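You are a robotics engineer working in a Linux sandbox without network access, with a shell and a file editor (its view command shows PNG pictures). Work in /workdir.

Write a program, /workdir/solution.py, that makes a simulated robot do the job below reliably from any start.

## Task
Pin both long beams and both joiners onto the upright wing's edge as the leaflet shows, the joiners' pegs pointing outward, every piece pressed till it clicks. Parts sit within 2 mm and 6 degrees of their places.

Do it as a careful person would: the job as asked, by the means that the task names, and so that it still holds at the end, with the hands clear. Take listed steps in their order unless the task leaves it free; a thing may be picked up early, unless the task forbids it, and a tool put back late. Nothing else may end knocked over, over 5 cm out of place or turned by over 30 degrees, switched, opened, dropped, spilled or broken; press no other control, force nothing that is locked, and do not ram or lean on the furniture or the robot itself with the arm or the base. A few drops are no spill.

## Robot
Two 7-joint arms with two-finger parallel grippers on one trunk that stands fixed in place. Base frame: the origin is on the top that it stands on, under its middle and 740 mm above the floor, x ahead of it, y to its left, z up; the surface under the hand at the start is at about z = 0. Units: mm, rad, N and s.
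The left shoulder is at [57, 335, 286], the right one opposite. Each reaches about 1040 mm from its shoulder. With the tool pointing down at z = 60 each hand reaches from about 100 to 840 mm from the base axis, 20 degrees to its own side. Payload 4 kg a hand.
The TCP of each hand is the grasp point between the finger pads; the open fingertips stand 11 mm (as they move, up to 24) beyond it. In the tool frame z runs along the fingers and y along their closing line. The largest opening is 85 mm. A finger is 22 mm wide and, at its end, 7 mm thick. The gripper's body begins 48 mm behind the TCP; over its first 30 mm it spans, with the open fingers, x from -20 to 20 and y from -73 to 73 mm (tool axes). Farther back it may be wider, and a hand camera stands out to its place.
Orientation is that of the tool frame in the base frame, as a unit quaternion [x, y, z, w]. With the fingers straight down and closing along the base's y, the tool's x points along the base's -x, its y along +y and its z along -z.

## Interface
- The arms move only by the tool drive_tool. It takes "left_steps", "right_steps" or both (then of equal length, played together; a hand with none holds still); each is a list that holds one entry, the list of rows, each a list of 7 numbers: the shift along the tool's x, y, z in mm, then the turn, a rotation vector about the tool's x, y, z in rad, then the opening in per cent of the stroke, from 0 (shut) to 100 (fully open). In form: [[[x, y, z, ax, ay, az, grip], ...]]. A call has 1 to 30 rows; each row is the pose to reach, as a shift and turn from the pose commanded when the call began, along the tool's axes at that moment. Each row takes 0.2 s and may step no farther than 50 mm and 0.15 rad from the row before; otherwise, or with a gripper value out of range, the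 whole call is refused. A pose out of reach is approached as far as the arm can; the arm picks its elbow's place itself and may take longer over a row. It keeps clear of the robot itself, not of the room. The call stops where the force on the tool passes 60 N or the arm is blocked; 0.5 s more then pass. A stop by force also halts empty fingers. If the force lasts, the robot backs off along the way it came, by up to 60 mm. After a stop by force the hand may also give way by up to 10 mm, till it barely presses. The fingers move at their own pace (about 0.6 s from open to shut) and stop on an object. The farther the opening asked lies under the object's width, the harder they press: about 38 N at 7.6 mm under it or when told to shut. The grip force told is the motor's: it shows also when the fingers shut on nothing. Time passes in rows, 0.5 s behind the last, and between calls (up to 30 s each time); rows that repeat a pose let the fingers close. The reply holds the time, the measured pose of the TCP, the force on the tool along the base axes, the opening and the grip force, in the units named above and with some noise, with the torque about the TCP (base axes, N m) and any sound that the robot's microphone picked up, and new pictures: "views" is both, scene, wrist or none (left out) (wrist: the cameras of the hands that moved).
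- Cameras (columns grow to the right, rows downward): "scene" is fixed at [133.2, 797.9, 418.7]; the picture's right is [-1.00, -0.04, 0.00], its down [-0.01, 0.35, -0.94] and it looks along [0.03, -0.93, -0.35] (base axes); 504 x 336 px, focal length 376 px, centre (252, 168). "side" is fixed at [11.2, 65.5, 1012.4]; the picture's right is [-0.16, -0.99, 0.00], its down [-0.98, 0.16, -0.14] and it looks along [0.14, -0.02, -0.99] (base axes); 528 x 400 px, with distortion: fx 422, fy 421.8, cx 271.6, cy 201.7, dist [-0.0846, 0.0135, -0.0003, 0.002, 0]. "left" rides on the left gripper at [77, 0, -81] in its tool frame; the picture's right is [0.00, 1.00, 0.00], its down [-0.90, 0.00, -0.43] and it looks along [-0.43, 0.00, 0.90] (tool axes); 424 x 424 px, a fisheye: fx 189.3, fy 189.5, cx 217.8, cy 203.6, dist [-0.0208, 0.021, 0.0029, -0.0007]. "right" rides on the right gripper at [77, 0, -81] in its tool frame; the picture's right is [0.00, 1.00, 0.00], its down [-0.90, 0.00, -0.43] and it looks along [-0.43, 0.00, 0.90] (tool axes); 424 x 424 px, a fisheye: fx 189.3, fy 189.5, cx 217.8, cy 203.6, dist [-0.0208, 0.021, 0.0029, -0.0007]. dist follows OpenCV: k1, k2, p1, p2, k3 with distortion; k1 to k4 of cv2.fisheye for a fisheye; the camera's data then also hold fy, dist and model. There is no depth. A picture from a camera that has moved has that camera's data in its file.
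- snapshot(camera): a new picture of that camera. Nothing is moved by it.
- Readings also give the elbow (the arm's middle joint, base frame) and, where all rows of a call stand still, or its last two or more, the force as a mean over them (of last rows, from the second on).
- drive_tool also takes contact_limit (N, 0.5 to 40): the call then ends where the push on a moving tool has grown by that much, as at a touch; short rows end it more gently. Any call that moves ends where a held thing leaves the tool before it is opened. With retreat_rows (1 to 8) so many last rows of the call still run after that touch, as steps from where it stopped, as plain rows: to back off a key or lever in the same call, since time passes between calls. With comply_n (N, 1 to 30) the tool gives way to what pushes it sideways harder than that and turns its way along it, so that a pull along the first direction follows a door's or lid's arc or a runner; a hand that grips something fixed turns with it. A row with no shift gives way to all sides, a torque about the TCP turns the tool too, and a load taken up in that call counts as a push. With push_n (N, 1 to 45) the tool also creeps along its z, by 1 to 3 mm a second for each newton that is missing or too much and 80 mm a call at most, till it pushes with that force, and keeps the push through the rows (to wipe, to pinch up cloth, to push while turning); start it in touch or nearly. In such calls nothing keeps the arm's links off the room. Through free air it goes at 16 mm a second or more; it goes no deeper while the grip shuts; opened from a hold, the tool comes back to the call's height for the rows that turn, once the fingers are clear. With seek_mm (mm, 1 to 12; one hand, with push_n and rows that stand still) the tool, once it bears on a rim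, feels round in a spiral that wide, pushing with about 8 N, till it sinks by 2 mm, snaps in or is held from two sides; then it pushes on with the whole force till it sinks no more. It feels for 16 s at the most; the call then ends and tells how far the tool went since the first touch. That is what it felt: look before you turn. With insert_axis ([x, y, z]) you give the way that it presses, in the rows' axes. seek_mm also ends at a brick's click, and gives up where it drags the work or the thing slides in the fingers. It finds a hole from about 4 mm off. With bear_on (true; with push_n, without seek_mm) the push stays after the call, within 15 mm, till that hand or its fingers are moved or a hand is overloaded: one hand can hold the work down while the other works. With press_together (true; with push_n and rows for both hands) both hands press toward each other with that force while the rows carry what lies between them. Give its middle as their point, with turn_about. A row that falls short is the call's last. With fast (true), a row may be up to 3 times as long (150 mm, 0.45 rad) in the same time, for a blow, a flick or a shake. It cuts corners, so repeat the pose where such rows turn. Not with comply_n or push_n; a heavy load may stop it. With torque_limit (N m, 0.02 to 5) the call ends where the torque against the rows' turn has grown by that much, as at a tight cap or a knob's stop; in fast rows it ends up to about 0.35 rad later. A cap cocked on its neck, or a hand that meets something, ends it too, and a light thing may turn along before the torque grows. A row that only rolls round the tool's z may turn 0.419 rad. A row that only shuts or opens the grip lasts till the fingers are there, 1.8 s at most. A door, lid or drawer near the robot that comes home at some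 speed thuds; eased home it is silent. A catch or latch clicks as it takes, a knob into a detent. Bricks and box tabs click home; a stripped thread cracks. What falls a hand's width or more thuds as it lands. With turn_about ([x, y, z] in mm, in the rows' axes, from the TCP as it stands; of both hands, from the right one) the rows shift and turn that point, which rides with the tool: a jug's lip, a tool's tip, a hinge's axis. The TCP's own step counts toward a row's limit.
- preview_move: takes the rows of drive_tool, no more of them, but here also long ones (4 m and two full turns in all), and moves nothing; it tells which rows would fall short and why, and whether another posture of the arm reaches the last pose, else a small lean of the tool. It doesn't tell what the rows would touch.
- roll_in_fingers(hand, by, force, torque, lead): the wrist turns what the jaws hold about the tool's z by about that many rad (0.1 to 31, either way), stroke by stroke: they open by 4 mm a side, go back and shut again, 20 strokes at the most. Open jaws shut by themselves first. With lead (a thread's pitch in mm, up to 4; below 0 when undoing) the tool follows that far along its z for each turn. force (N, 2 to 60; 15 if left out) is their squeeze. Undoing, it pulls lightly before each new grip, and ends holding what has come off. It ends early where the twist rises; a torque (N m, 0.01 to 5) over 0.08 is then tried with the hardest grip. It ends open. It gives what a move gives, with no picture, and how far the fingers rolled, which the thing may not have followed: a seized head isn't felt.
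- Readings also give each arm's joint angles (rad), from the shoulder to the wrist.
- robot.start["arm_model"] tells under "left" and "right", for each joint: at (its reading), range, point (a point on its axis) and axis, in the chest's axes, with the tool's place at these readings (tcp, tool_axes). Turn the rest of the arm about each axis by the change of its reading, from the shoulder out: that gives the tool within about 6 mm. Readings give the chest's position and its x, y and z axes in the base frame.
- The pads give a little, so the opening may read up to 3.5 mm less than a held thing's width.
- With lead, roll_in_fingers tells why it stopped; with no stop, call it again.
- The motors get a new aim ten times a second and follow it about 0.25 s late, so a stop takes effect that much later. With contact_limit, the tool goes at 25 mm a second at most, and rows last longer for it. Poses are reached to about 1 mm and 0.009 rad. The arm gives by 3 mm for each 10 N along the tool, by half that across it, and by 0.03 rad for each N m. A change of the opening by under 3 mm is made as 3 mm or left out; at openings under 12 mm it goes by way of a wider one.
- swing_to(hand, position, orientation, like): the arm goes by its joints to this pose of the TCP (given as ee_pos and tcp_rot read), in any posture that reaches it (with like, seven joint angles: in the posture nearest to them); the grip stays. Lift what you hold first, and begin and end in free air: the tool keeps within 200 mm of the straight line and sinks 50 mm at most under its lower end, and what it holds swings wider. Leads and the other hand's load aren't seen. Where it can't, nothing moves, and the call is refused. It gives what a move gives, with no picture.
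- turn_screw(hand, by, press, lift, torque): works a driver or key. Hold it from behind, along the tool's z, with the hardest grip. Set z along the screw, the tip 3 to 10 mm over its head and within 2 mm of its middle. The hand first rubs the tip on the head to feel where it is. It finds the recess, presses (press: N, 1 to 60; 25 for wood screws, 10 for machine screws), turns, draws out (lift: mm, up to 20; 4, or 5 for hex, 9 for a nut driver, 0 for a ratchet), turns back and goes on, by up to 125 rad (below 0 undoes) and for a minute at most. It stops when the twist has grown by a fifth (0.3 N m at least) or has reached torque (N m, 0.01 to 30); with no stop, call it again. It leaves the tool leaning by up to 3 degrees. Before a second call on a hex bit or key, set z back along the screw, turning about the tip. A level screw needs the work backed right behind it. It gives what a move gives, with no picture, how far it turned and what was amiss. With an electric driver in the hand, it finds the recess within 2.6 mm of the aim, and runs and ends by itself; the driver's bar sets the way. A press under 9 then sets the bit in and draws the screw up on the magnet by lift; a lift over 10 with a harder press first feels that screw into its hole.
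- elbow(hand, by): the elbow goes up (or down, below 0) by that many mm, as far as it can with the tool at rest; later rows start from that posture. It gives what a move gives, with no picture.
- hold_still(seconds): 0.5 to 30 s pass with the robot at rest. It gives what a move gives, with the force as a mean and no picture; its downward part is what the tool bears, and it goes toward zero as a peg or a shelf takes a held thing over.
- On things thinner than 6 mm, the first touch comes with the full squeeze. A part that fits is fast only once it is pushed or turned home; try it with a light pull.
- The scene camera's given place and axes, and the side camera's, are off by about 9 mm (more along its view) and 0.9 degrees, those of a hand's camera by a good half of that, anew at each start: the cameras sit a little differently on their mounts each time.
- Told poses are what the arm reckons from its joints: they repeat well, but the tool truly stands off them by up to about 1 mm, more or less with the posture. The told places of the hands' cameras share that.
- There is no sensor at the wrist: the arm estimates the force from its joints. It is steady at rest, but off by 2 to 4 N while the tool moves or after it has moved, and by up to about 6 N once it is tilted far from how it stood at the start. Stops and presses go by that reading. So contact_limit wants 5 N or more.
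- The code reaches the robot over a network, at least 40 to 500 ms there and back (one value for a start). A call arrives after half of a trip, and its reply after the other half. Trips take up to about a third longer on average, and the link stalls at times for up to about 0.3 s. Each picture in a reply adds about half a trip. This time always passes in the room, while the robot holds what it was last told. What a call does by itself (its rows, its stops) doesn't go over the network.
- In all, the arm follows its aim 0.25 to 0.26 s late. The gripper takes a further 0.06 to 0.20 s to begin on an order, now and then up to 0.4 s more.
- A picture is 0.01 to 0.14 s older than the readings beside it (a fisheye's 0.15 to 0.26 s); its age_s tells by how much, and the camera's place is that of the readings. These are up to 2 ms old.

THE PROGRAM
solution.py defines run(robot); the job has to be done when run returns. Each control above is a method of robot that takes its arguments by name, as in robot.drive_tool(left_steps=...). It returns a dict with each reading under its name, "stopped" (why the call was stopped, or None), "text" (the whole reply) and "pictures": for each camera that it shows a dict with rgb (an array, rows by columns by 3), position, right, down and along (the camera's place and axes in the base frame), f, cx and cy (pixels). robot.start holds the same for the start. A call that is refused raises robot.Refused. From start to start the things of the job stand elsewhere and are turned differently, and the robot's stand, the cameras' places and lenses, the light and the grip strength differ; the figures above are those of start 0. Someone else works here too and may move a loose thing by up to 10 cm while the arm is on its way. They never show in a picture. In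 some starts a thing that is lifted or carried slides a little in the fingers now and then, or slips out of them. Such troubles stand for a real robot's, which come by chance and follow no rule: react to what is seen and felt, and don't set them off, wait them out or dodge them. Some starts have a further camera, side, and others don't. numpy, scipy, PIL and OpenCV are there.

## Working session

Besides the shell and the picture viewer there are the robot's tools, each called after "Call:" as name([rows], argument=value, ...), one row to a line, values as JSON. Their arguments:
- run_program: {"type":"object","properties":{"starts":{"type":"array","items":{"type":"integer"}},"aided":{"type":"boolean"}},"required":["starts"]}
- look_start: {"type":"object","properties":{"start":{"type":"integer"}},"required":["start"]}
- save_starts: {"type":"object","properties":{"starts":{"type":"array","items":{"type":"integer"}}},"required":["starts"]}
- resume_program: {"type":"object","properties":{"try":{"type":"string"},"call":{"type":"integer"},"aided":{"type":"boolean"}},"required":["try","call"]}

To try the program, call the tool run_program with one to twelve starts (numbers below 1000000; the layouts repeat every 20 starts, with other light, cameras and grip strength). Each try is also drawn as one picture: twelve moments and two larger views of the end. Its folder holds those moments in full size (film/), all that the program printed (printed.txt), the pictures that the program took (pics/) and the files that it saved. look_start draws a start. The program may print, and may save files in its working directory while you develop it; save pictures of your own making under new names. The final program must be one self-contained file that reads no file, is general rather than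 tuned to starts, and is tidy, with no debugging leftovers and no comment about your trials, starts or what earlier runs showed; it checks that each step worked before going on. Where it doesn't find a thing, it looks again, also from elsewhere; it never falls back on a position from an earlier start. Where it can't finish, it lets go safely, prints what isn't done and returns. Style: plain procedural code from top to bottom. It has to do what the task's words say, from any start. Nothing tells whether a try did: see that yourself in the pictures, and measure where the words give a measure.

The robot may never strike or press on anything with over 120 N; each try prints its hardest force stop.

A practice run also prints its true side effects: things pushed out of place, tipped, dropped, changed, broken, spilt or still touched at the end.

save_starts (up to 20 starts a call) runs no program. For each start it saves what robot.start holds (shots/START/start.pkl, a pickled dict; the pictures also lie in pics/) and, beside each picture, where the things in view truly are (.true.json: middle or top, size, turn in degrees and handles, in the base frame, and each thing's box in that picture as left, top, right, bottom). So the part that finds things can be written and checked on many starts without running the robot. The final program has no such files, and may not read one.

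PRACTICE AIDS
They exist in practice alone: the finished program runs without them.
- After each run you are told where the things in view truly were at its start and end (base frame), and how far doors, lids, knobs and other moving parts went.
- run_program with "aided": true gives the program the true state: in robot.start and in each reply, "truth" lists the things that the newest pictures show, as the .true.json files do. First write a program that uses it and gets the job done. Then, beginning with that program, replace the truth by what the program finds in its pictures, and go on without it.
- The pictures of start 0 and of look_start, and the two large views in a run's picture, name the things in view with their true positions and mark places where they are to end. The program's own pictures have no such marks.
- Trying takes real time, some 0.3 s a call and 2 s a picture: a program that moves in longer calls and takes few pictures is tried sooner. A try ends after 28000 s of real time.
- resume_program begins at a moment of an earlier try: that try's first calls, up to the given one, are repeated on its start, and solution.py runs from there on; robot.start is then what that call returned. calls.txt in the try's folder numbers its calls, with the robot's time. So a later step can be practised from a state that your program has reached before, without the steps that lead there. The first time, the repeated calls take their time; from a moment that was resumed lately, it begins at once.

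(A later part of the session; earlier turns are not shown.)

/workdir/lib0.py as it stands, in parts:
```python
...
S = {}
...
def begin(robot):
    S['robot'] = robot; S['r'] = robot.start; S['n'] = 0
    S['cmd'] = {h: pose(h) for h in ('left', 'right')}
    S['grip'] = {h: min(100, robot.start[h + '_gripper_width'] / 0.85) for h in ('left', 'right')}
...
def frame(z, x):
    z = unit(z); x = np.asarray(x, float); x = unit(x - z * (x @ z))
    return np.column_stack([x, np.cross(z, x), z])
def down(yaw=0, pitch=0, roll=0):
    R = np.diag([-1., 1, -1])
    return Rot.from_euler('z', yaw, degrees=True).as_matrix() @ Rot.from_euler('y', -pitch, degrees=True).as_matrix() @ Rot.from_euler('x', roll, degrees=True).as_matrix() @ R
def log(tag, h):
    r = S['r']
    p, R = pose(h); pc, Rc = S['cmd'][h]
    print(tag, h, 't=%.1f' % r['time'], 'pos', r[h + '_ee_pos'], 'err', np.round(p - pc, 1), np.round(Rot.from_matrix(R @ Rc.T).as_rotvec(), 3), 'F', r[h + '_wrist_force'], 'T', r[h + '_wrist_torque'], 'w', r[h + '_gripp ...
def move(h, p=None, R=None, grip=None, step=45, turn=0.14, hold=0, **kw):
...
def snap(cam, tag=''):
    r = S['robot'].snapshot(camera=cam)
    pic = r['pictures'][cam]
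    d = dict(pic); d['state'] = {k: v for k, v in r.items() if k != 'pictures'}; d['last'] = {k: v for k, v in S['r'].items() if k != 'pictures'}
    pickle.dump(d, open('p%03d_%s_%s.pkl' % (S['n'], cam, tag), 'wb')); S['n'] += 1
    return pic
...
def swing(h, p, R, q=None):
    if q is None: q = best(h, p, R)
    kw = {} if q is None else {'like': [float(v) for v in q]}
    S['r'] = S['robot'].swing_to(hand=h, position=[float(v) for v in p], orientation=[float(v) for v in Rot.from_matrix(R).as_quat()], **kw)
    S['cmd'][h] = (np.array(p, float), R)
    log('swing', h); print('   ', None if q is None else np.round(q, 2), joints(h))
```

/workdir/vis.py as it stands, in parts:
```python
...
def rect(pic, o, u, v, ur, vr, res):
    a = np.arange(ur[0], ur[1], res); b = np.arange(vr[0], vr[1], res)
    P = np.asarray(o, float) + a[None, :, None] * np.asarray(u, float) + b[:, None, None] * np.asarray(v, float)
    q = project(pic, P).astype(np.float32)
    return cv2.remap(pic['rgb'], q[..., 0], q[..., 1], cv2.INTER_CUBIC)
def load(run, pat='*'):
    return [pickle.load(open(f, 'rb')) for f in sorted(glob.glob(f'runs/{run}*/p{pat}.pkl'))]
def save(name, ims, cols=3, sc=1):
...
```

Call:
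run_program(starts=[0])

```text
start 0: the program ran to its end; ended at 75 s after 57 calls; force stops 0; side effects: none; picture: runs/004_start0/film.png
truly, at the start (base frame, mm): long pin middle [204.0, 258.0, 8.0], turned -167.0 degrees; long pin middle [282.0, 265.0, 3.0], turned 53.0 degrees; short pin middle [167.0, 239.0, 8.0], turned 142.0 degrees; short pin middle [208.0, 314.0, 3.0], turned -134.0 degrees; long beam middle [227.0, -260.0, 16.0], turned -90.0 degrees; long beam middle [267.0, -260.0, 16.0], turned -90.0 degrees; joiner middle [190.0, -226.0, 16.0], turned -90.0 degrees; joiner middle [190.0, -296.0, 16.0], turned -90.0 degrees; wing leaflet middle [485.0, -117.0, 133.0], turned -104.0 degrees; upright wing middle [200.0, -10.0, 58.0], turned -90.0 degrees; slotted holder middle [200.0, -10.0, 19.0], turned -90.0 degrees; pin tray middle [210.0, 221.0, 10.0], turned -81.0 degrees; beam tray middle [230.0, -260.0, 7.0], turned -90.0 degrees
truly, at the end (base frame, mm): long pin middle [204.0, 258.0, 8.0], turned -167.0 degrees; long pin middle [282.0, 265.0, 3.0], turned 53.0 degrees; short pin middle [250.0, 198.0, 8.0], turned -28.0 degrees; short pin middle [286.0, 149.0, 7.0], turned 9.0 degrees; short pin middle [167.0, 239.0, 8.0], turned 142.0 degrees; short pin middle [208.0, 314.0, 3.0], turned -134.0 degrees; long beam middle [227.0, -260.0, 16.0], turned -90.0 degrees; long beam middle [267.0, -260.0, 16.0], turned -90.0 degrees; joiner middle [190.0, -226.0, 16.0], turned -90.0 degrees; joiner middle [190.0, -296.0, 16.0], turned -90.0 degrees; upright wing middle [200.0, -10.0, 58.0], turned -90.0 degrees; slotted holder middle [200.0, -10.0, 19.0], turned -90.0 degrees; beam tray middle [230.0, -260.0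, 7.0], turned -90.0 degrees; pin tray middle [210.0, 221.0, 10.0], turned -81.0 degrees; wing leaflet middle [485.0, -117.0, 133.0], turned -104.0 degrees
  0.5] [-0.001  0.001 -0.   ] F [0.9, 0.7, -2.7] T [0.01, -0.05, -0.23] w 85.1 0.1 stop None None
swing left t=44.1 pos [330.3, 329.7, 329.7] err [ 0.3 -0.3 -0.3] [0.002 0.    0.   ] F [0.4, 0.9, -0.2] T [-0.04, -0.05, -0.04] w 85.1 0.1 stop None None
    [ 1.07 -0.2   0.9   1.89  0.16  1.38  2.93] [ 1.044 -0.188  0.88   1.89   0.15   1.375  2.939]
swing right t=48.5 pos [299.8, -50.2, 249.7] err [-0.2 -0.2 -0.3] [ 0.     0.    -0.002] F [-1.8, 1.1, -0.2] T [-0.21, -0.14, 0.11] w 85.1 0.0 stop None None
    [0.86 0.21 0.   1.82 0.   1.12 2.28] [ 0.829  0.208 -0.037  1.819  0.009  1.115  2.272]
move right t=49.7 pos [280.3, -70.4, 130.2] err [ 0.3 -0.4  0.2] [-0.002  0.002 -0.002] F [-1.8, -0.4, 0.1] T [0.04, -0.18, 0.05] w 85.1 0.0 stop None None
move right t=50.9 pos [279.5, -70.7, 80.5] err [-0.5 -0.7  0.5] [ 0.     0.002 -0.002] F [-2.2, -0.5, 0.4] T [0.08, -0.18, 0.13] w 85.1 0.0 stop None None
move right t=52.1 pos [279.7, -45.3, 80.5] err [-0.3 -0.3  0.5] [-0.002  0.002 -0.002] F [-0.6, 0.0, -0.4] T [-0.1, -0.2, -0.01] w 85.1 0.0 stop None None
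move right t=53.2 pos [280.1, -10.0, 79.6] err [ 0.1  0.  -0.4] [-0.002  0.002 -0.002] F [-1.5, 0.6, -0.2] T [-0.14, -0.41, 0.02] w 85.1 0.1 stop None None
move right t=54.4 pos [279.8, 25.1, 80.1] err [-0.2  0.1  0.1] [-0.002  0.    -0.002] F [-1.8, -0.8, -0.2] T [0.13, -0.4, 0.03] w 85.1 0.0 stop None None
move right t=55.6 pos [280.1, 49.6, 80.4] err [ 0.1 -0.4  0.4] [ 0.     0.002 -0.002] F [-2.6, -1.4, 0.1] T [0.16, -0.48, 0.13] w 85.1 0.0 stop None None
move right t=57.1 pos [280.1, 24.9, 200.5] err [ 0.1 -0.1  0.5] [ 0.002  0.    -0.002] F [-1.1, -0.6, -0.2] T [0.03, -0.13, -0.05] w 85.1 0.1 stop None None
swing right t=60.4 pos [329.8, -330.5, 330.0] err [-0.2 -0.5  0. ] [ 0.002  0.    -0.004] F [-2.4, 0.1, -1.3] T [-0.05, -0.21, 0.02] w 85.1 0.0 stop None None
    [ 1.07 -0.2   0.9   1.89  0.16  1.38  2.93] [ 1.037 -0.19   0.876  1.892  0.147  1.374  2.939]
swing left t=72.3 pos [300.0, -0.1, 250.1] err [ 0.  -0.1  0.1] [ 0.006 -0.004  0.   ] F [1.4, 0.6, 0.5] T [0.1, 0.14, 0.0] w 85.1 0.0 stop None None
    [ 0.94  0.29  0.    1.7  -0.    1.15 -0.94] [ 0.977  0.293  0.044  1.7   -0.009  1.15  -0.93 ]
move left t=73.8 pos [245.2, -0.1, 150.3] err [ 0.2 -0.1  0.3] [-0.    -0.003 -0.002] F [1.6, 1.1, 1.3] T [0.08, 0.04, 0.17] w 85.1 0.0 stop None None
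move left t=75.2 pos [225.3, -20.5, 125.2] err [ 0.3 -0.5  0.2] [ 0.001  0.002 -0.004] F [1.0, 0.0, 1.5] T [0.12, -0.11, -0.02] w 85.1 0.0 stop None None
```

```bash
cd /workdir; cat > t1.py <<'EOF'
from vis import *
P=load('004','*leaf')
o=np.array([464.84,-111.97,144.71]); up=np.array([0.47643129,-0.11878766,0.87115022]); n=np.array([-0.84527334,0.21075031,0.49101659]); u=np.cross(up,n)
ims=[]
for i,p in enumerate(P):
    d=p['position']-o; print(i,np.round([d@u,-d@up,d@n]))
for i,c,v in [(1,-50,-55),(4,50,-50),(7,150,-55),(16,-150,35),(14,-50,35),(11,50,35),(9,150,35)]:
    ims.append(rect(P[i],o,u,-up,(c-53,c+53),(v-35,v+20),0.12))
save('tmp/a.png',ims,2)
EOF
python3 t1.py | head -3
```

```text
0 [-81. -96.  63.]
1 [-51. -95.  63.]
2 [-21. -96.  63.]
```

View /workdir/tmp/a.png

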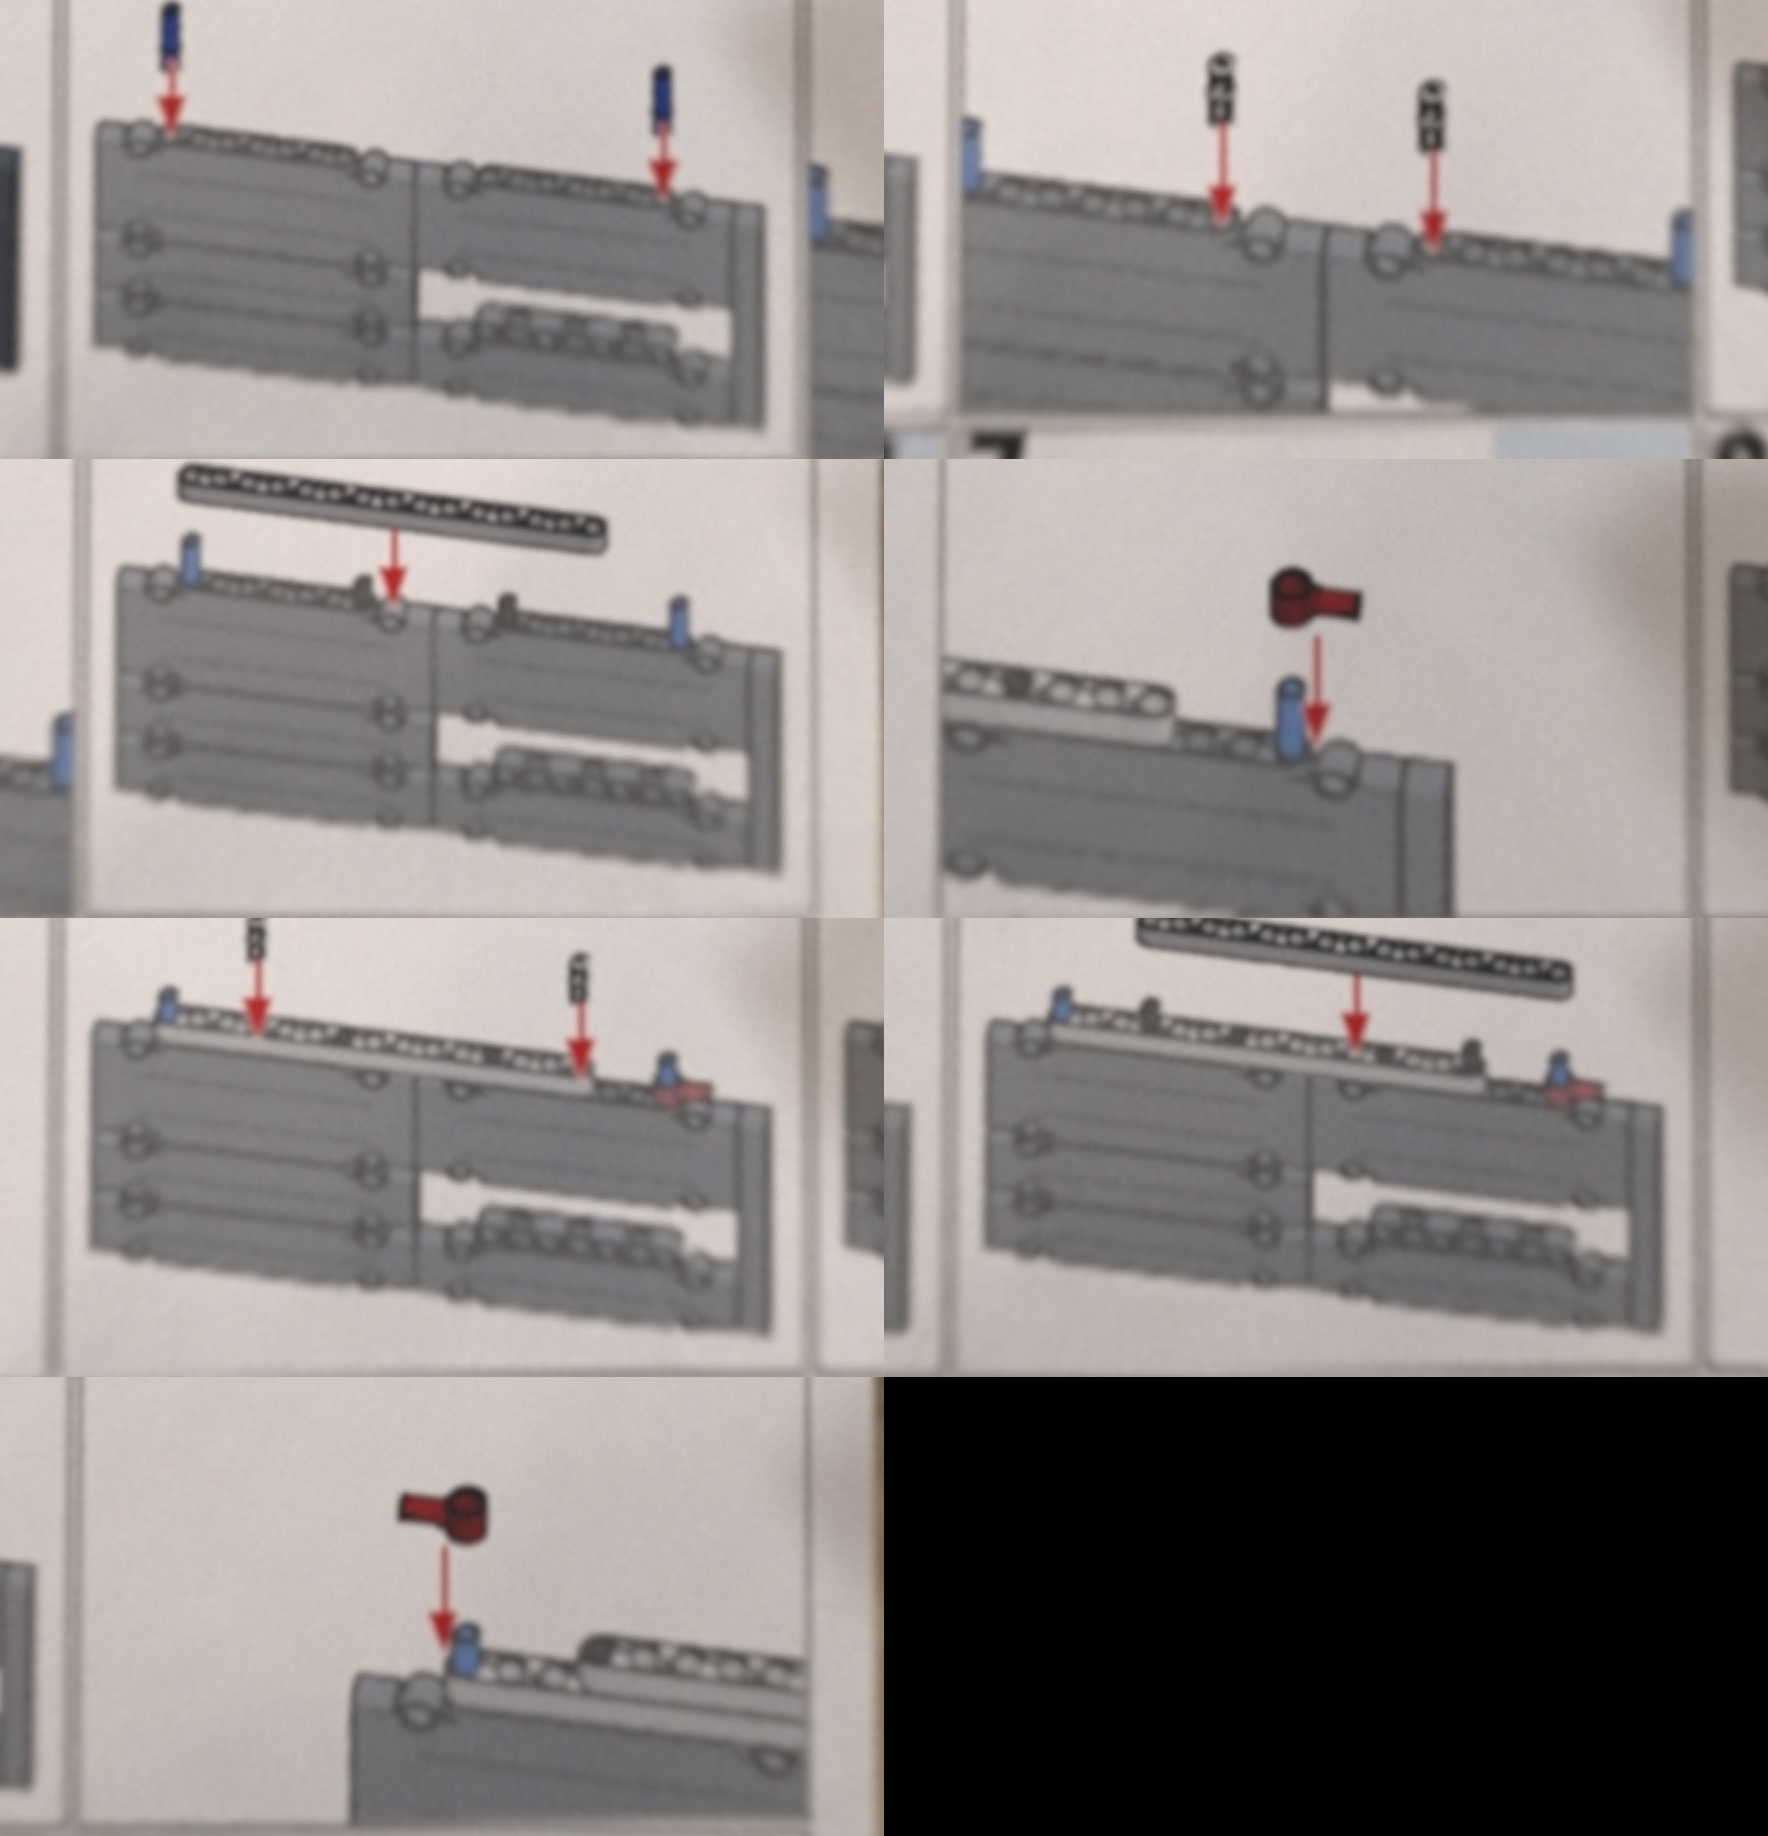

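```bash
cd /workdir; cat > t1.py <<'EOF'
from vis import *
P=load('004','*wing')
ims=[rect(p,[200,-10,102],[0,-1,0],[-1,0,0],(-105,105),(-14,14),0.125) for p in P]
P=load('004','*wingside')
ims.append(np.hstack([cv2.resize(p['rgb'][20:260],None,fx=1.98,fy=1.98,interpolation=cv2.INTER_CUBIC) for p in P]))
h=[cv2.copyMakeBorder(i,0,0,0,1680-i.shape[1],0) for i in ims]
save('tmp/a.png',np.vstack(h))
import json
ims=[]
for i in range(20):
    s=pickle.load(open(f'shots/{i}/start.pkl','rb'))
    L=[t for f in glob.glob(f'shots/{i}/pics/*.true.json') for t in json.load(open(f))['things'] if t['name']=='wing leaflet'][0]
    c=np.array(L['centre']); a=np.radians(L['yaw'])
    u=np.array([np.cos(a),np.sin(a),0]); b=np.array([-np.sin(a),np.cos(a),0]); up=b*0.491+[0,0,0.871]; n=np.cross(u,up); o=c+n*23.8
    h=min(('left','right'),key=lambda h:np.linalg.norm(s['pictures'][h]['position']-o-[-100,0,0]))
    ims.append(rect(s['pictures'][h],o,u,-up,(-210,210),(-120,170),1))
save('tmp/b.png',ims,4)
EOF
python3 t1.py | head -3
```

```text
(no output)
```

View /workdir/tmp/a.png

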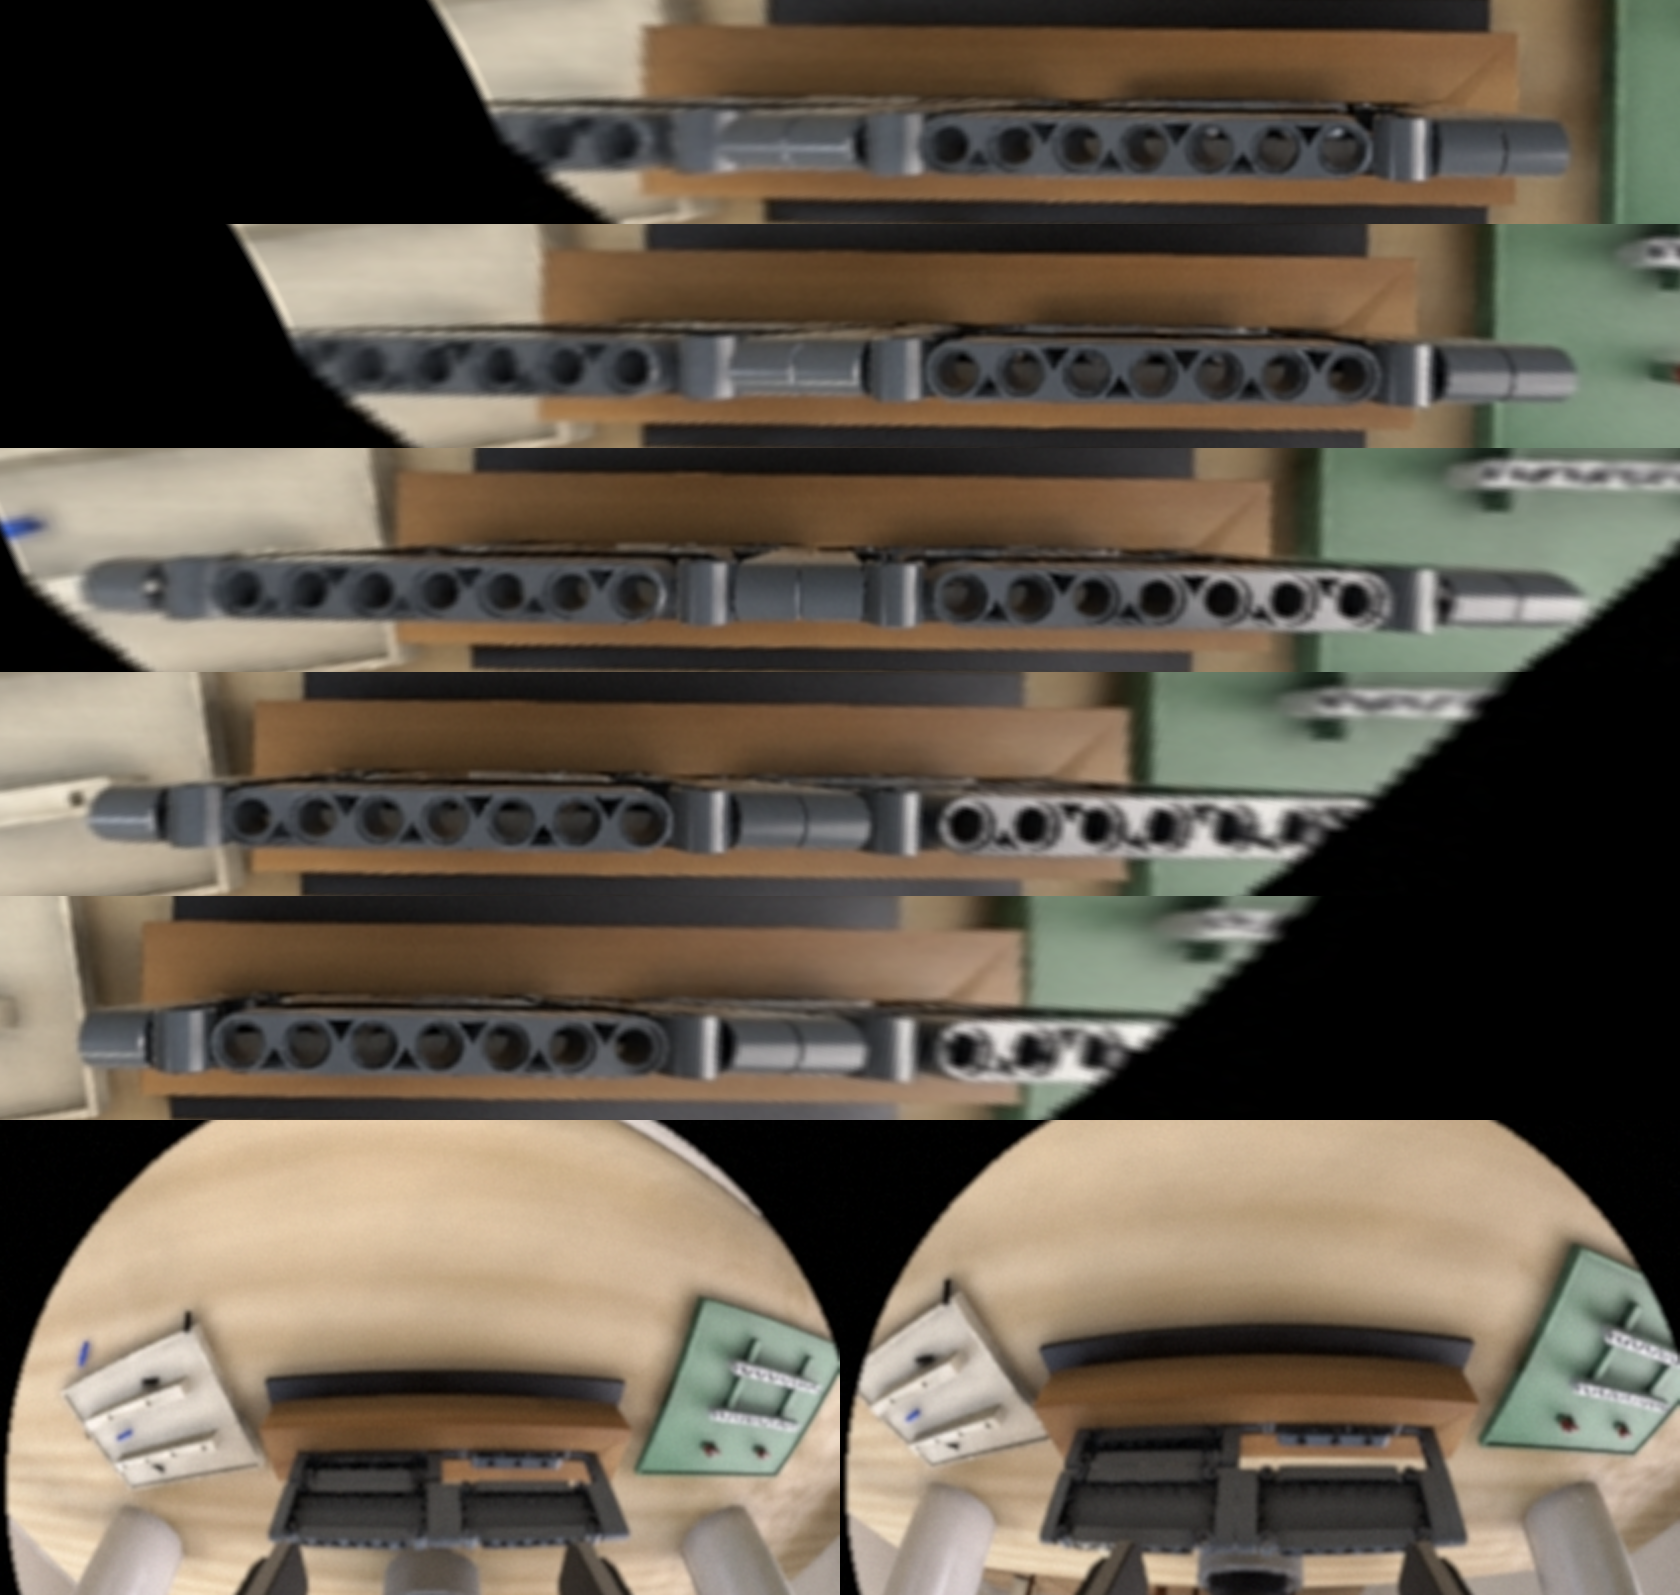

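View /workdir/tmp/b.png

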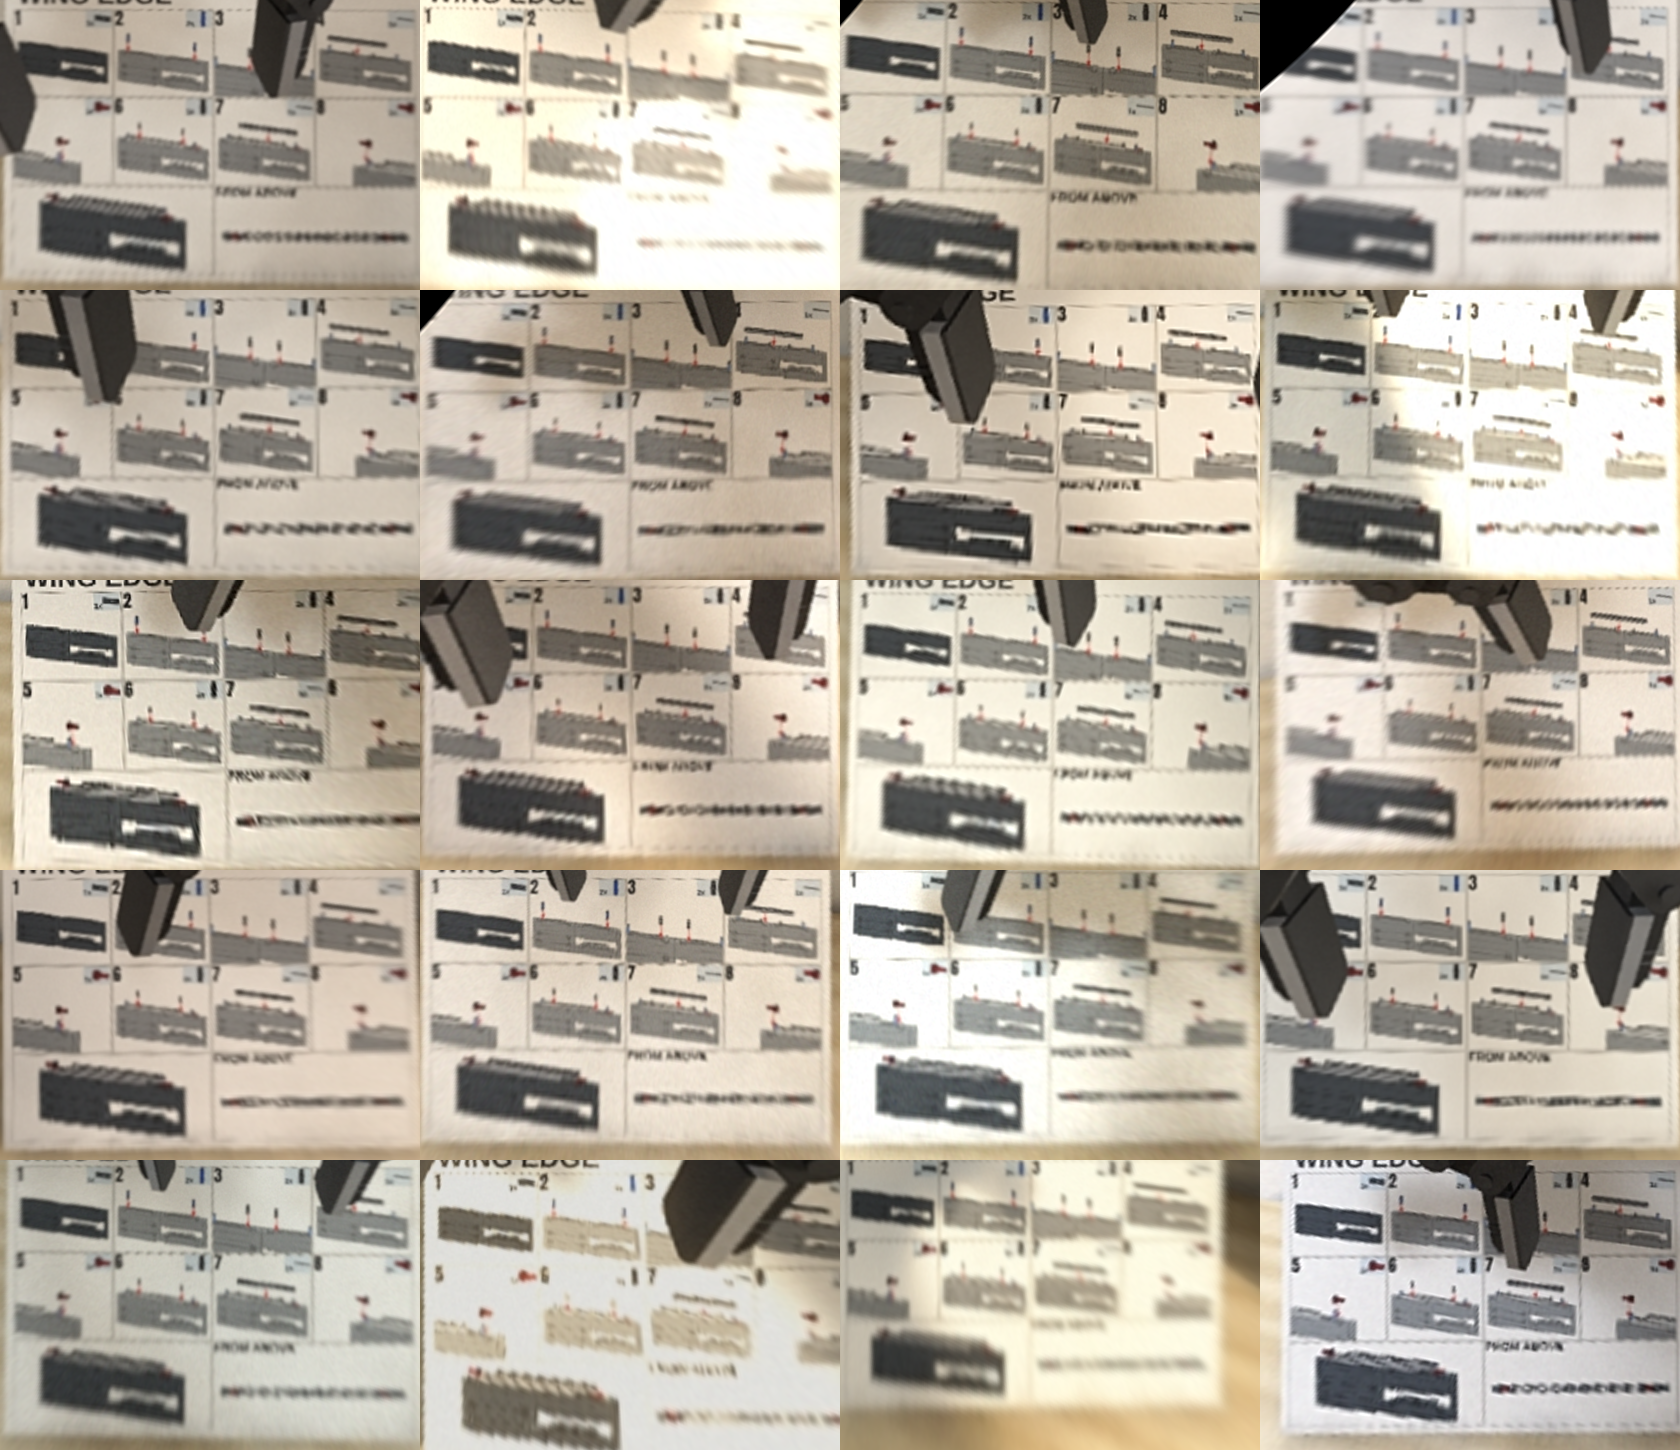

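```bash
cd /workdir; cat > ex3.py <<'EOF'
def extra():
    print('   TXT', [l for l in S['r']['text'].split('\n') if not l.startswith(('left_','right_','chest','time'))])
def pins():
    r=S['robot'].snapshot(camera='side')
    print('   TRUTH',[(t['name'],t['centre'],t['yaw'],t['tilt']) for t in r['truth'] if 'pin' in t['name'] and 'tray' not in t['name']])
def run(robot):
    begin(robot)
    swing('left',[200,600,350],down(0))
    R=down(0)
    swing('right',[340,200,150],R)
    for g in (0,8,16,30):
        move('right',[340,200,35],R,grip=g,hold=2)
        move('right',[340,200,10],R,step=2,contact_limit=6); extra()
        S['r']=robot.hold_still(seconds=0.5); log('still','right')
        move('right',[340,200,35],R)
    c=np.array([282,265,3.]); a=np.radians(53-90); d=np.array([np.cos(a),np.sin(a),0])
    # camera straight above pin, low
    move('right',[340,200,60],R,grip=100)
    move('right',c+[60,0,25],R,hold=1); snap('right','pin')
    move('right',c+[0,0,60],R)
    R=frame([0,0,-1],d)
    swing('right',c+[0,0,120],R)
    for off in (-60,-30):
        move('right',c+d*off+[0,0,35],R,hold=1); snap('right','pin')
    p=c-d*(11+5)
    move('right',p+[0,0,40],R,grip=16,hold=3); snap('right','pin')
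    move('right',[p[0],p[1],25.5],R,hold=1,step=5); snap('right','pin')
    move('right',None,None,grip=0,hold=3); extra(); snap('right','pin')
    move('right',[p[0],p[1],60],R,hold=1); snap('right','pin'); pins()
    move('right',[p[0],p[1],200],R,hold=1)
    Ra=frame([0,1,-1],[0,1,1])
    swing('right',[300,0,220],Ra); snap('right','held'); pins()
    Rb=frame([0,-1,-1],[-1,0,0])
    tip=np.array([300,0,220])+Ra@[29,0,21.5]
    swing('left',tip-Rb[:,2]*120,Rb)
    move('left',tip-Rb[:,2]*45,Rb,grip=30,hold=2); snap('left','ho'); snap('right','ho'); snap('scene','ho')
EOF
cat kin.py lib0.py ex3.py > solution.py
```

```text
(no output)
```

Call:
run_program(starts=[0], aided=true)

```text
start 0: the program ran to its end; ended at 81 s after 45 calls; force stops 0; side effects: none; picture: runs/005_start0/film.png
truly, at the start (base frame, mm): long pin middle [204.0, 258.0, 8.0], turned -167.0 degrees; long pin middle [282.0, 265.0, 3.0], turned 53.0 degrees; short pin middle [167.0, 239.0, 8.0], turned 142.0 degrees; short pin middle [208.0, 314.0, 3.0], turned -134.0 degrees; long beam middle [227.0, -260.0, 16.0], turned -90.0 degrees; long beam middle [267.0, -260.0, 16.0], turned -90.0 degrees; joiner middle [190.0, -226.0, 16.0], turned -90.0 degrees; joiner middle [190.0, -296.0, 16.0], turned -90.0 degrees; wing leaflet middle [485.0, -117.0, 133.0], turned -104.0 degrees; upright wing middle [200.0, -10.0, 58.0], turned -90.0 degrees; slotted holder middle [200.0, -10.0, 19.0], turned -90.0 degrees; pin tray middle [210.0, 221.0, 10.0], turned -81.0 degrees; beam tray middle [230.0, -260.0, 7.0], turned -90.0 degrees
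truly, at the end (base frame, mm): long pin middle [206.0, 263.0, 8.0], turned -166.0 degrees; long pin middle [282.0, 265.0, 3.0], turned 53.0 degrees; short pin middle [253.0, 204.0, 8.0], turned -84.0 degrees; short pin middle [288.0, 148.0, 3.0], turned -72.0 degrees; short pin middle [208.0, 317.0, 3.0], turned -110.0 degrees; long beam middle [227.0, -260.0, 16.0], turned -90.0 degrees; long beam middle [267.0, -260.0, 16.0], turned -90.0 degrees; upright wing middle [200.0, -10.0, 58.0], turned -90.0 degrees; slotted holder middle [200.0, -10.0, 19.0], turned -90.0 degrees; wing leaflet middle [485.0, -117.0, 133.0], turned -104.0 degrees; pin tray middle [214.0, 226.0, 10.0], turned -81.0 degrees; beam tray middle [230.0, -260.0, 7.0], turned -90.0 degrees
.5] T [0.1, -0.34, 0.08] w 85.1 0.1 stop None None
move right t=58.1 pos [258.4, 283.1, 38.7] err [0.4 0.  0.7] [ 0.     0.    -0.002] F [-1.4, -1.2, 0.0] T [0.02, -0.08, -0.02] w 85.1 0.0 stop None None
move right t=59.6 pos [269.4, 274.0, 43.5] err [ 0.2 -0.6  0.5] [-0.003 -0.001 -0.002] F [-0.9, -0.8, -1.5] T [-0.04, 0.01, -0.09] w 14.1 0.0 stop None None
move right t=61.4 pos [269.6, 275.9, 32.8] err [0.4 1.3 7.3] [ 0.001  0.002 -0.002] F [-2.3, -2.2, 10.9] T [-0.13, -0.16, 0.07] w 14.1 1.3 stop None None
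   RESYNC ["right joints allow a turn about the tool's z of: [1.571, -5.411]"]
move right t=63.4 pos [269.0, 276.8, 32.5] err [-0.6  0.9 -0.3] [ 0.006 -0.     0.002] F [-2.4, -1.2, 9.7] T [-0.1, -0.11, 0.06] w 0.0 28.2 stop None None
   TXT ["right joints allow a turn about the tool's z of: [1.571, -5.411]"]
move right t=64.5 pos [268.8, 273.4, 52.4] err [-0.4 -1.2 -7.6] [ 0.002 -0.001 -0.002] F [-1.5, 0.2, 1.7] T [-0.17, -0.23, 0.12] w 0.0 28.7 stop stopped in row 2 (right hand): the held thing left the tool; the commanded pose is now the measured one None
   RESYNC ["right joints allow a turn about the tool's z of: [1.571, -5.411]", 'stopped in row 2 (right hand): the held thing left the tool; the commanded pose is now the measured one']
   TRUTH [('long pin', [206.0, 263.0, 8.0], -166.0, 93), ('long pin', [282.0, 265.0, 3.0], 53.0, 93), ('short pin', [253.0, 204.0, 8.0], -84.0, 96), ('short pin', [288.0, 148.0, 3.0], -72.0, 84), ('short pin', [208.0, 317.0, 3.0], -110.0, 96)]
move right t=66.6 pos [269.3, 274.8, 200.2] err [0.1 0.2 0.2] [ 0.001  0.002 -0.002] F [-1.1, -2.0, -0.1] T [0.2, 0.0, 0.01] w 0.0 28.7 stop None None
swing right t=75.2 pos [299.8, 0.1, 220.2] err [-0.2  0.1  0.2] [0.003 0.001 0.001] F [-1.3, -2.5, 2.3] T [0.24, -0.08, 0.07] w 0.0 28.7 stop None None
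    [ 0.43  0.21  0.    2.33  1.81 -0.72 -0.9 ] [ 4.290e-01  2.060e-01  2.000e-03  2.332e+00  1.812e+00 -7.280e-01
 -8.900e-01]
   TRUTH [('long pin', [206.0, 263.0, 8.0], -166.0, 93), ('long pin', [282.0, 265.0, 3.0], 53.0, 93), ('short pin', [208.0, 317.0, 3.0], -110.0, 96)]
swing left t=79.0 pos [300.4, 120.1, 310.4] err [ 0.4 -0.5  0.2] [ 0.006 -0.004 -0.   ] F [-0.8, 3.0, -1.1] T [-0.38, -0.09, -0.2] w 85.1 0.0 stop None None
    [-0.04 -0.05  0.    2.22 -0.87  1.19 -2.67] [-0.141 -0.047 -0.099  2.211 -0.866  1.189 -2.669]
move left t=80.4 pos [299.6, 68.1, 256.9] err [-0.4  0.6 -0.2] [ 0.004  0.003 -0.003] F [-0.1, 1.5, -0.6] T [-0.12, 0.0, -0.24] w 25.3 0.0 stop None None
```

```bash
cd /workdir; cut -c1-210 runs/005_start0/printed.txt | head -34 | grep -v "^   RESYNC"; cat > t1.py <<'EOF'
from vis import *
P=load('005')
save('tmp/a.png',[p['rgb'][30:330,60:360] for p in P[:6]+P[8:10]],4,1.5)
save('tmp/b.png',[rect(p,[282,265,3],[0,-1,0],[-1,0,0],(-25,25),(-25,25),0.1) for p in P[:3]]+[P[-1]['rgb']],4)
EOF
python3 t1.py
```

```text
swing left t=14.4 pos [199.9, 599.7, 350.1] err [-0.1 -0.3  0.1] [ 0.002  0.004 -0.006] F [0.6, 0.9, -0.5] T [0.04, -0.07, -0.11] w 85.1 0.0 stop None None
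    [-1.1  -0.02  0.    1.74 -0.    1.42 -2.05] [-0.956 -0.019  0.133  1.74   0.007  1.422 -2.049]
swing right t=16.8 pos [340.4, 200.2, 149.6] err [ 0.4  0.2 -0.4] [0.002 0.002 0.   ] F [-1.8, -1.0, -0.7] T [0.19, -0.25, 0.04] w 85.1 0.1 stop None None
    [1.08 0.82 0.   1.13 0.   1.2  2.06] [ 1.066  0.819 -0.03   1.126  0.021  1.197  2.047]
move right t=18.4 pos [339.6, 200.1, 35.3] err [-0.4  0.1  0.3] [-0.004  0.004  0.   ] F [-2.5, -0.1, -0.2] T [-0.02, -0.31, 0.17] w 0.0 30.4 stop None None
move right t=20.6 pos [339.9, 200.3, 23.8] err [-0.1  0.3 13.8] [-0.004  0.004  0.   ] F [-2.2, -0.7, 1.6] T [0.0, -0.28, 0.32] w 0.0 30.6 stop stopped in row 8 (right hand): the force on the tool changed by as
   TXT ["right joints allow a turn about the tool's z of: [5.76, -1.571]", "stopped in row 8 (right hand): the force on the tool changed by as much as was asked; the commanded pose now lies on the row's line, a
still right t=21.7 pos [339.9, 200.4, 23.8] err [0.  0.1 0. ] [0. 0. 0.] F [-2.1, -0.6, 1.4] T [0.0, -0.28, 0.31] w 0.0 30.3 stop None None
move right t=22.5 pos [339.6, 199.5, 34.9] err [-0.4 -0.5 -0.1] [ 0.006 -0.006  0.   ] F [-3.6, -0.6, 0.0] T [-0.07, -0.47, 0.04] w 0.0 30.3 stop None None
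move right t=24.1 pos [340.1, 199.7, 35.4] err [ 0.1 -0.3  0.4] [ 0.008 -0.006  0.   ] F [-3.4, -0.7, 0.1] T [-0.07, -0.51, 0.02] w 5.9 0.1 stop None None
move right t=26.6 pos [340.2, 199.8, 24.2] err [ 0.2 -0.2 14.2] [ 0.006 -0.004  0.   ] F [-1.4, -1.0, 0.4] T [-0.08, -0.19, 0.15] w 5.9 0.5 stop stopped in row 9 (right hand): the force on the tool changed by a
   TXT ["right joints allow a turn about the tool's z of: [5.76, -1.571]", "stopped in row 9 (right hand): the force on the tool changed by as much as was asked; the commanded pose now lies on the row's line, a
still right t=27.7 pos [340.3, 200.0, 24.2] err [0.1 0.2 0. ] [ 0.002 -0.002 -0.   ] F [-1.4, -0.6, -0.2] T [-0.07, -0.19, 0.14] w 5.9 0.5 stop None None
move right t=28.5 pos [339.7, 200.4, 34.9] err [-0.3  0.4 -0.1] [-0.002 -0.006  0.   ] F [-1.1, 0.5, -0.2] T [-0.16, -0.14, 0.02] w 5.9 0.0 stop None None
move right t=29.9 pos [340.2, 200.0, 34.9] err [ 0.2  0.  -0.1] [-0.002  0.004  0.   ] F [-2.0, -0.2, 0.5] T [-0.01, -0.17, 0.06] w 14.1 0.0 stop None None
move right t=32.4 pos [340.2, 200.3, 24.2] err [ 0.2  0.3 14.2] [-0.002  0.004  0.   ] F [-1.1, -0.1, 0.1] T [0.02, -0.04, 0.2] w 14.1 0.0 stop stopped in row 9 (right hand): the force on the tool changed by as
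   TXT ["right joints allow a turn about the tool's z of: [5.76, -1.571]", "stopped in row 9 (right hand): the force on the tool changed by as much as was asked; the commanded pose now lies on the row's line, a
still right t=33.5 pos [340.2, 200.3, 24.2] err [0. 0. 0.] [0. 0. 0.] F [-1.0, 0.0, -0.1] T [0.02, -0.06, 0.2] w 14.1 0.0 stop None None
move right t=34.3 pos [339.8, 199.2, 34.6] err [-0.2 -0.8 -0.4] [-0.002 -0.004  0.   ] F [-1.7, -0.8, 0.1] T [0.01, -0.25, -0.05] w 14.1 0.1 stop None None
move right t=35.7 pos [339.9, 199.2, 34.8] err [-0.1 -0.8 -0.2] [-0.002 -0.004  0.   ] F [-1.6, -0.8, 0.2] T [0.02, -0.23, -0.03] w 26.0 0.1 stop None None
move right t=38.2 pos [339.8, 199.5, 23.6] err [-0.2 -0.5 13.6] [-0.004 -0.004  0.   ] F [-1.2, 0.9, 1.4] T [-0.34, -0.16, 0.12] w 26.0 0.2 stop stopped in row 10 (right hand): the force on the tool changed by 
   TXT ["right joints allow a turn about the tool's z of: [5.76, -1.571]", "stopped in row 10 (right hand): the force on the tool changed by as much as was asked; the commanded pose now lies on the row's line, 
still right t=39.3 pos [339.7, 199.8, 23.6] err [-0.1  0.3  0. ] [0.002 0.    0.   ] F [-0.9, 1.4, 0.8] T [-0.34, -0.18, 0.11] w 26.0 0.2 stop None None
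move right t=40.1 pos [339.7, 199.8, 34.8] err [-0.3 -0.2 -0.2] [ 0.006 -0.004  0.   ] F [-2.4, 1.4, 0.1] T [-0.27, -0.25, 0.03] w 26.0 0.2 stop None None
move right t=41.4 pos [340.3, 200.2, 60.3] err [0.3 0.2 0.3] [0.002 0.002 0.   ] F [-2.1, 0.6, 0.8] T [-0.01, -0.27, -0.08] w 85.1 0.1 stop None None
move right t=42.6 pos [341.9, 265.2, 28.1] err [-0.1  0.2  0.1] [0.    0.002 0.   ] F [-1.6, 0.4, -0.5] T [-0.14, -0.22, 0.15] w 85.1 0.0 stop None None
move right t=43.8 pos [282.0, 264.4, 63.8] err [ 0.  -0.6  0.8] [ 0.004 -0.002  0.   ] F [-1.0, -0.2, -0.5] T [0.0, -0.06, -0.02] w 85.1 0.1 stop None None
swing right t=55.5 pos [281.5, 265.2, 123.3] err [-0.5  0.2  0.3] [ 0.001 -0.003  0.005] F [-1.8, 1.8, -1.5] T [-0.23, -0.35, 0.04] w 85.1 0.2 stop None None
    [ 1.21  0.93  0.    0.97 -0.    1.24 -1.86] [ 1.216  0.932  0.009  0.974 -0.005  1.234 -1.85 ]
move right t=56.9 pos [234.5, 301.0, 37.5] err [ 0.4 -0.1 -0.5] [-0.003 -0.001 -0.002] F [-2.4, -0.5, -1.5] T [0.1, -0.34, 0.08] w 85.1 0.1 stop None None
```

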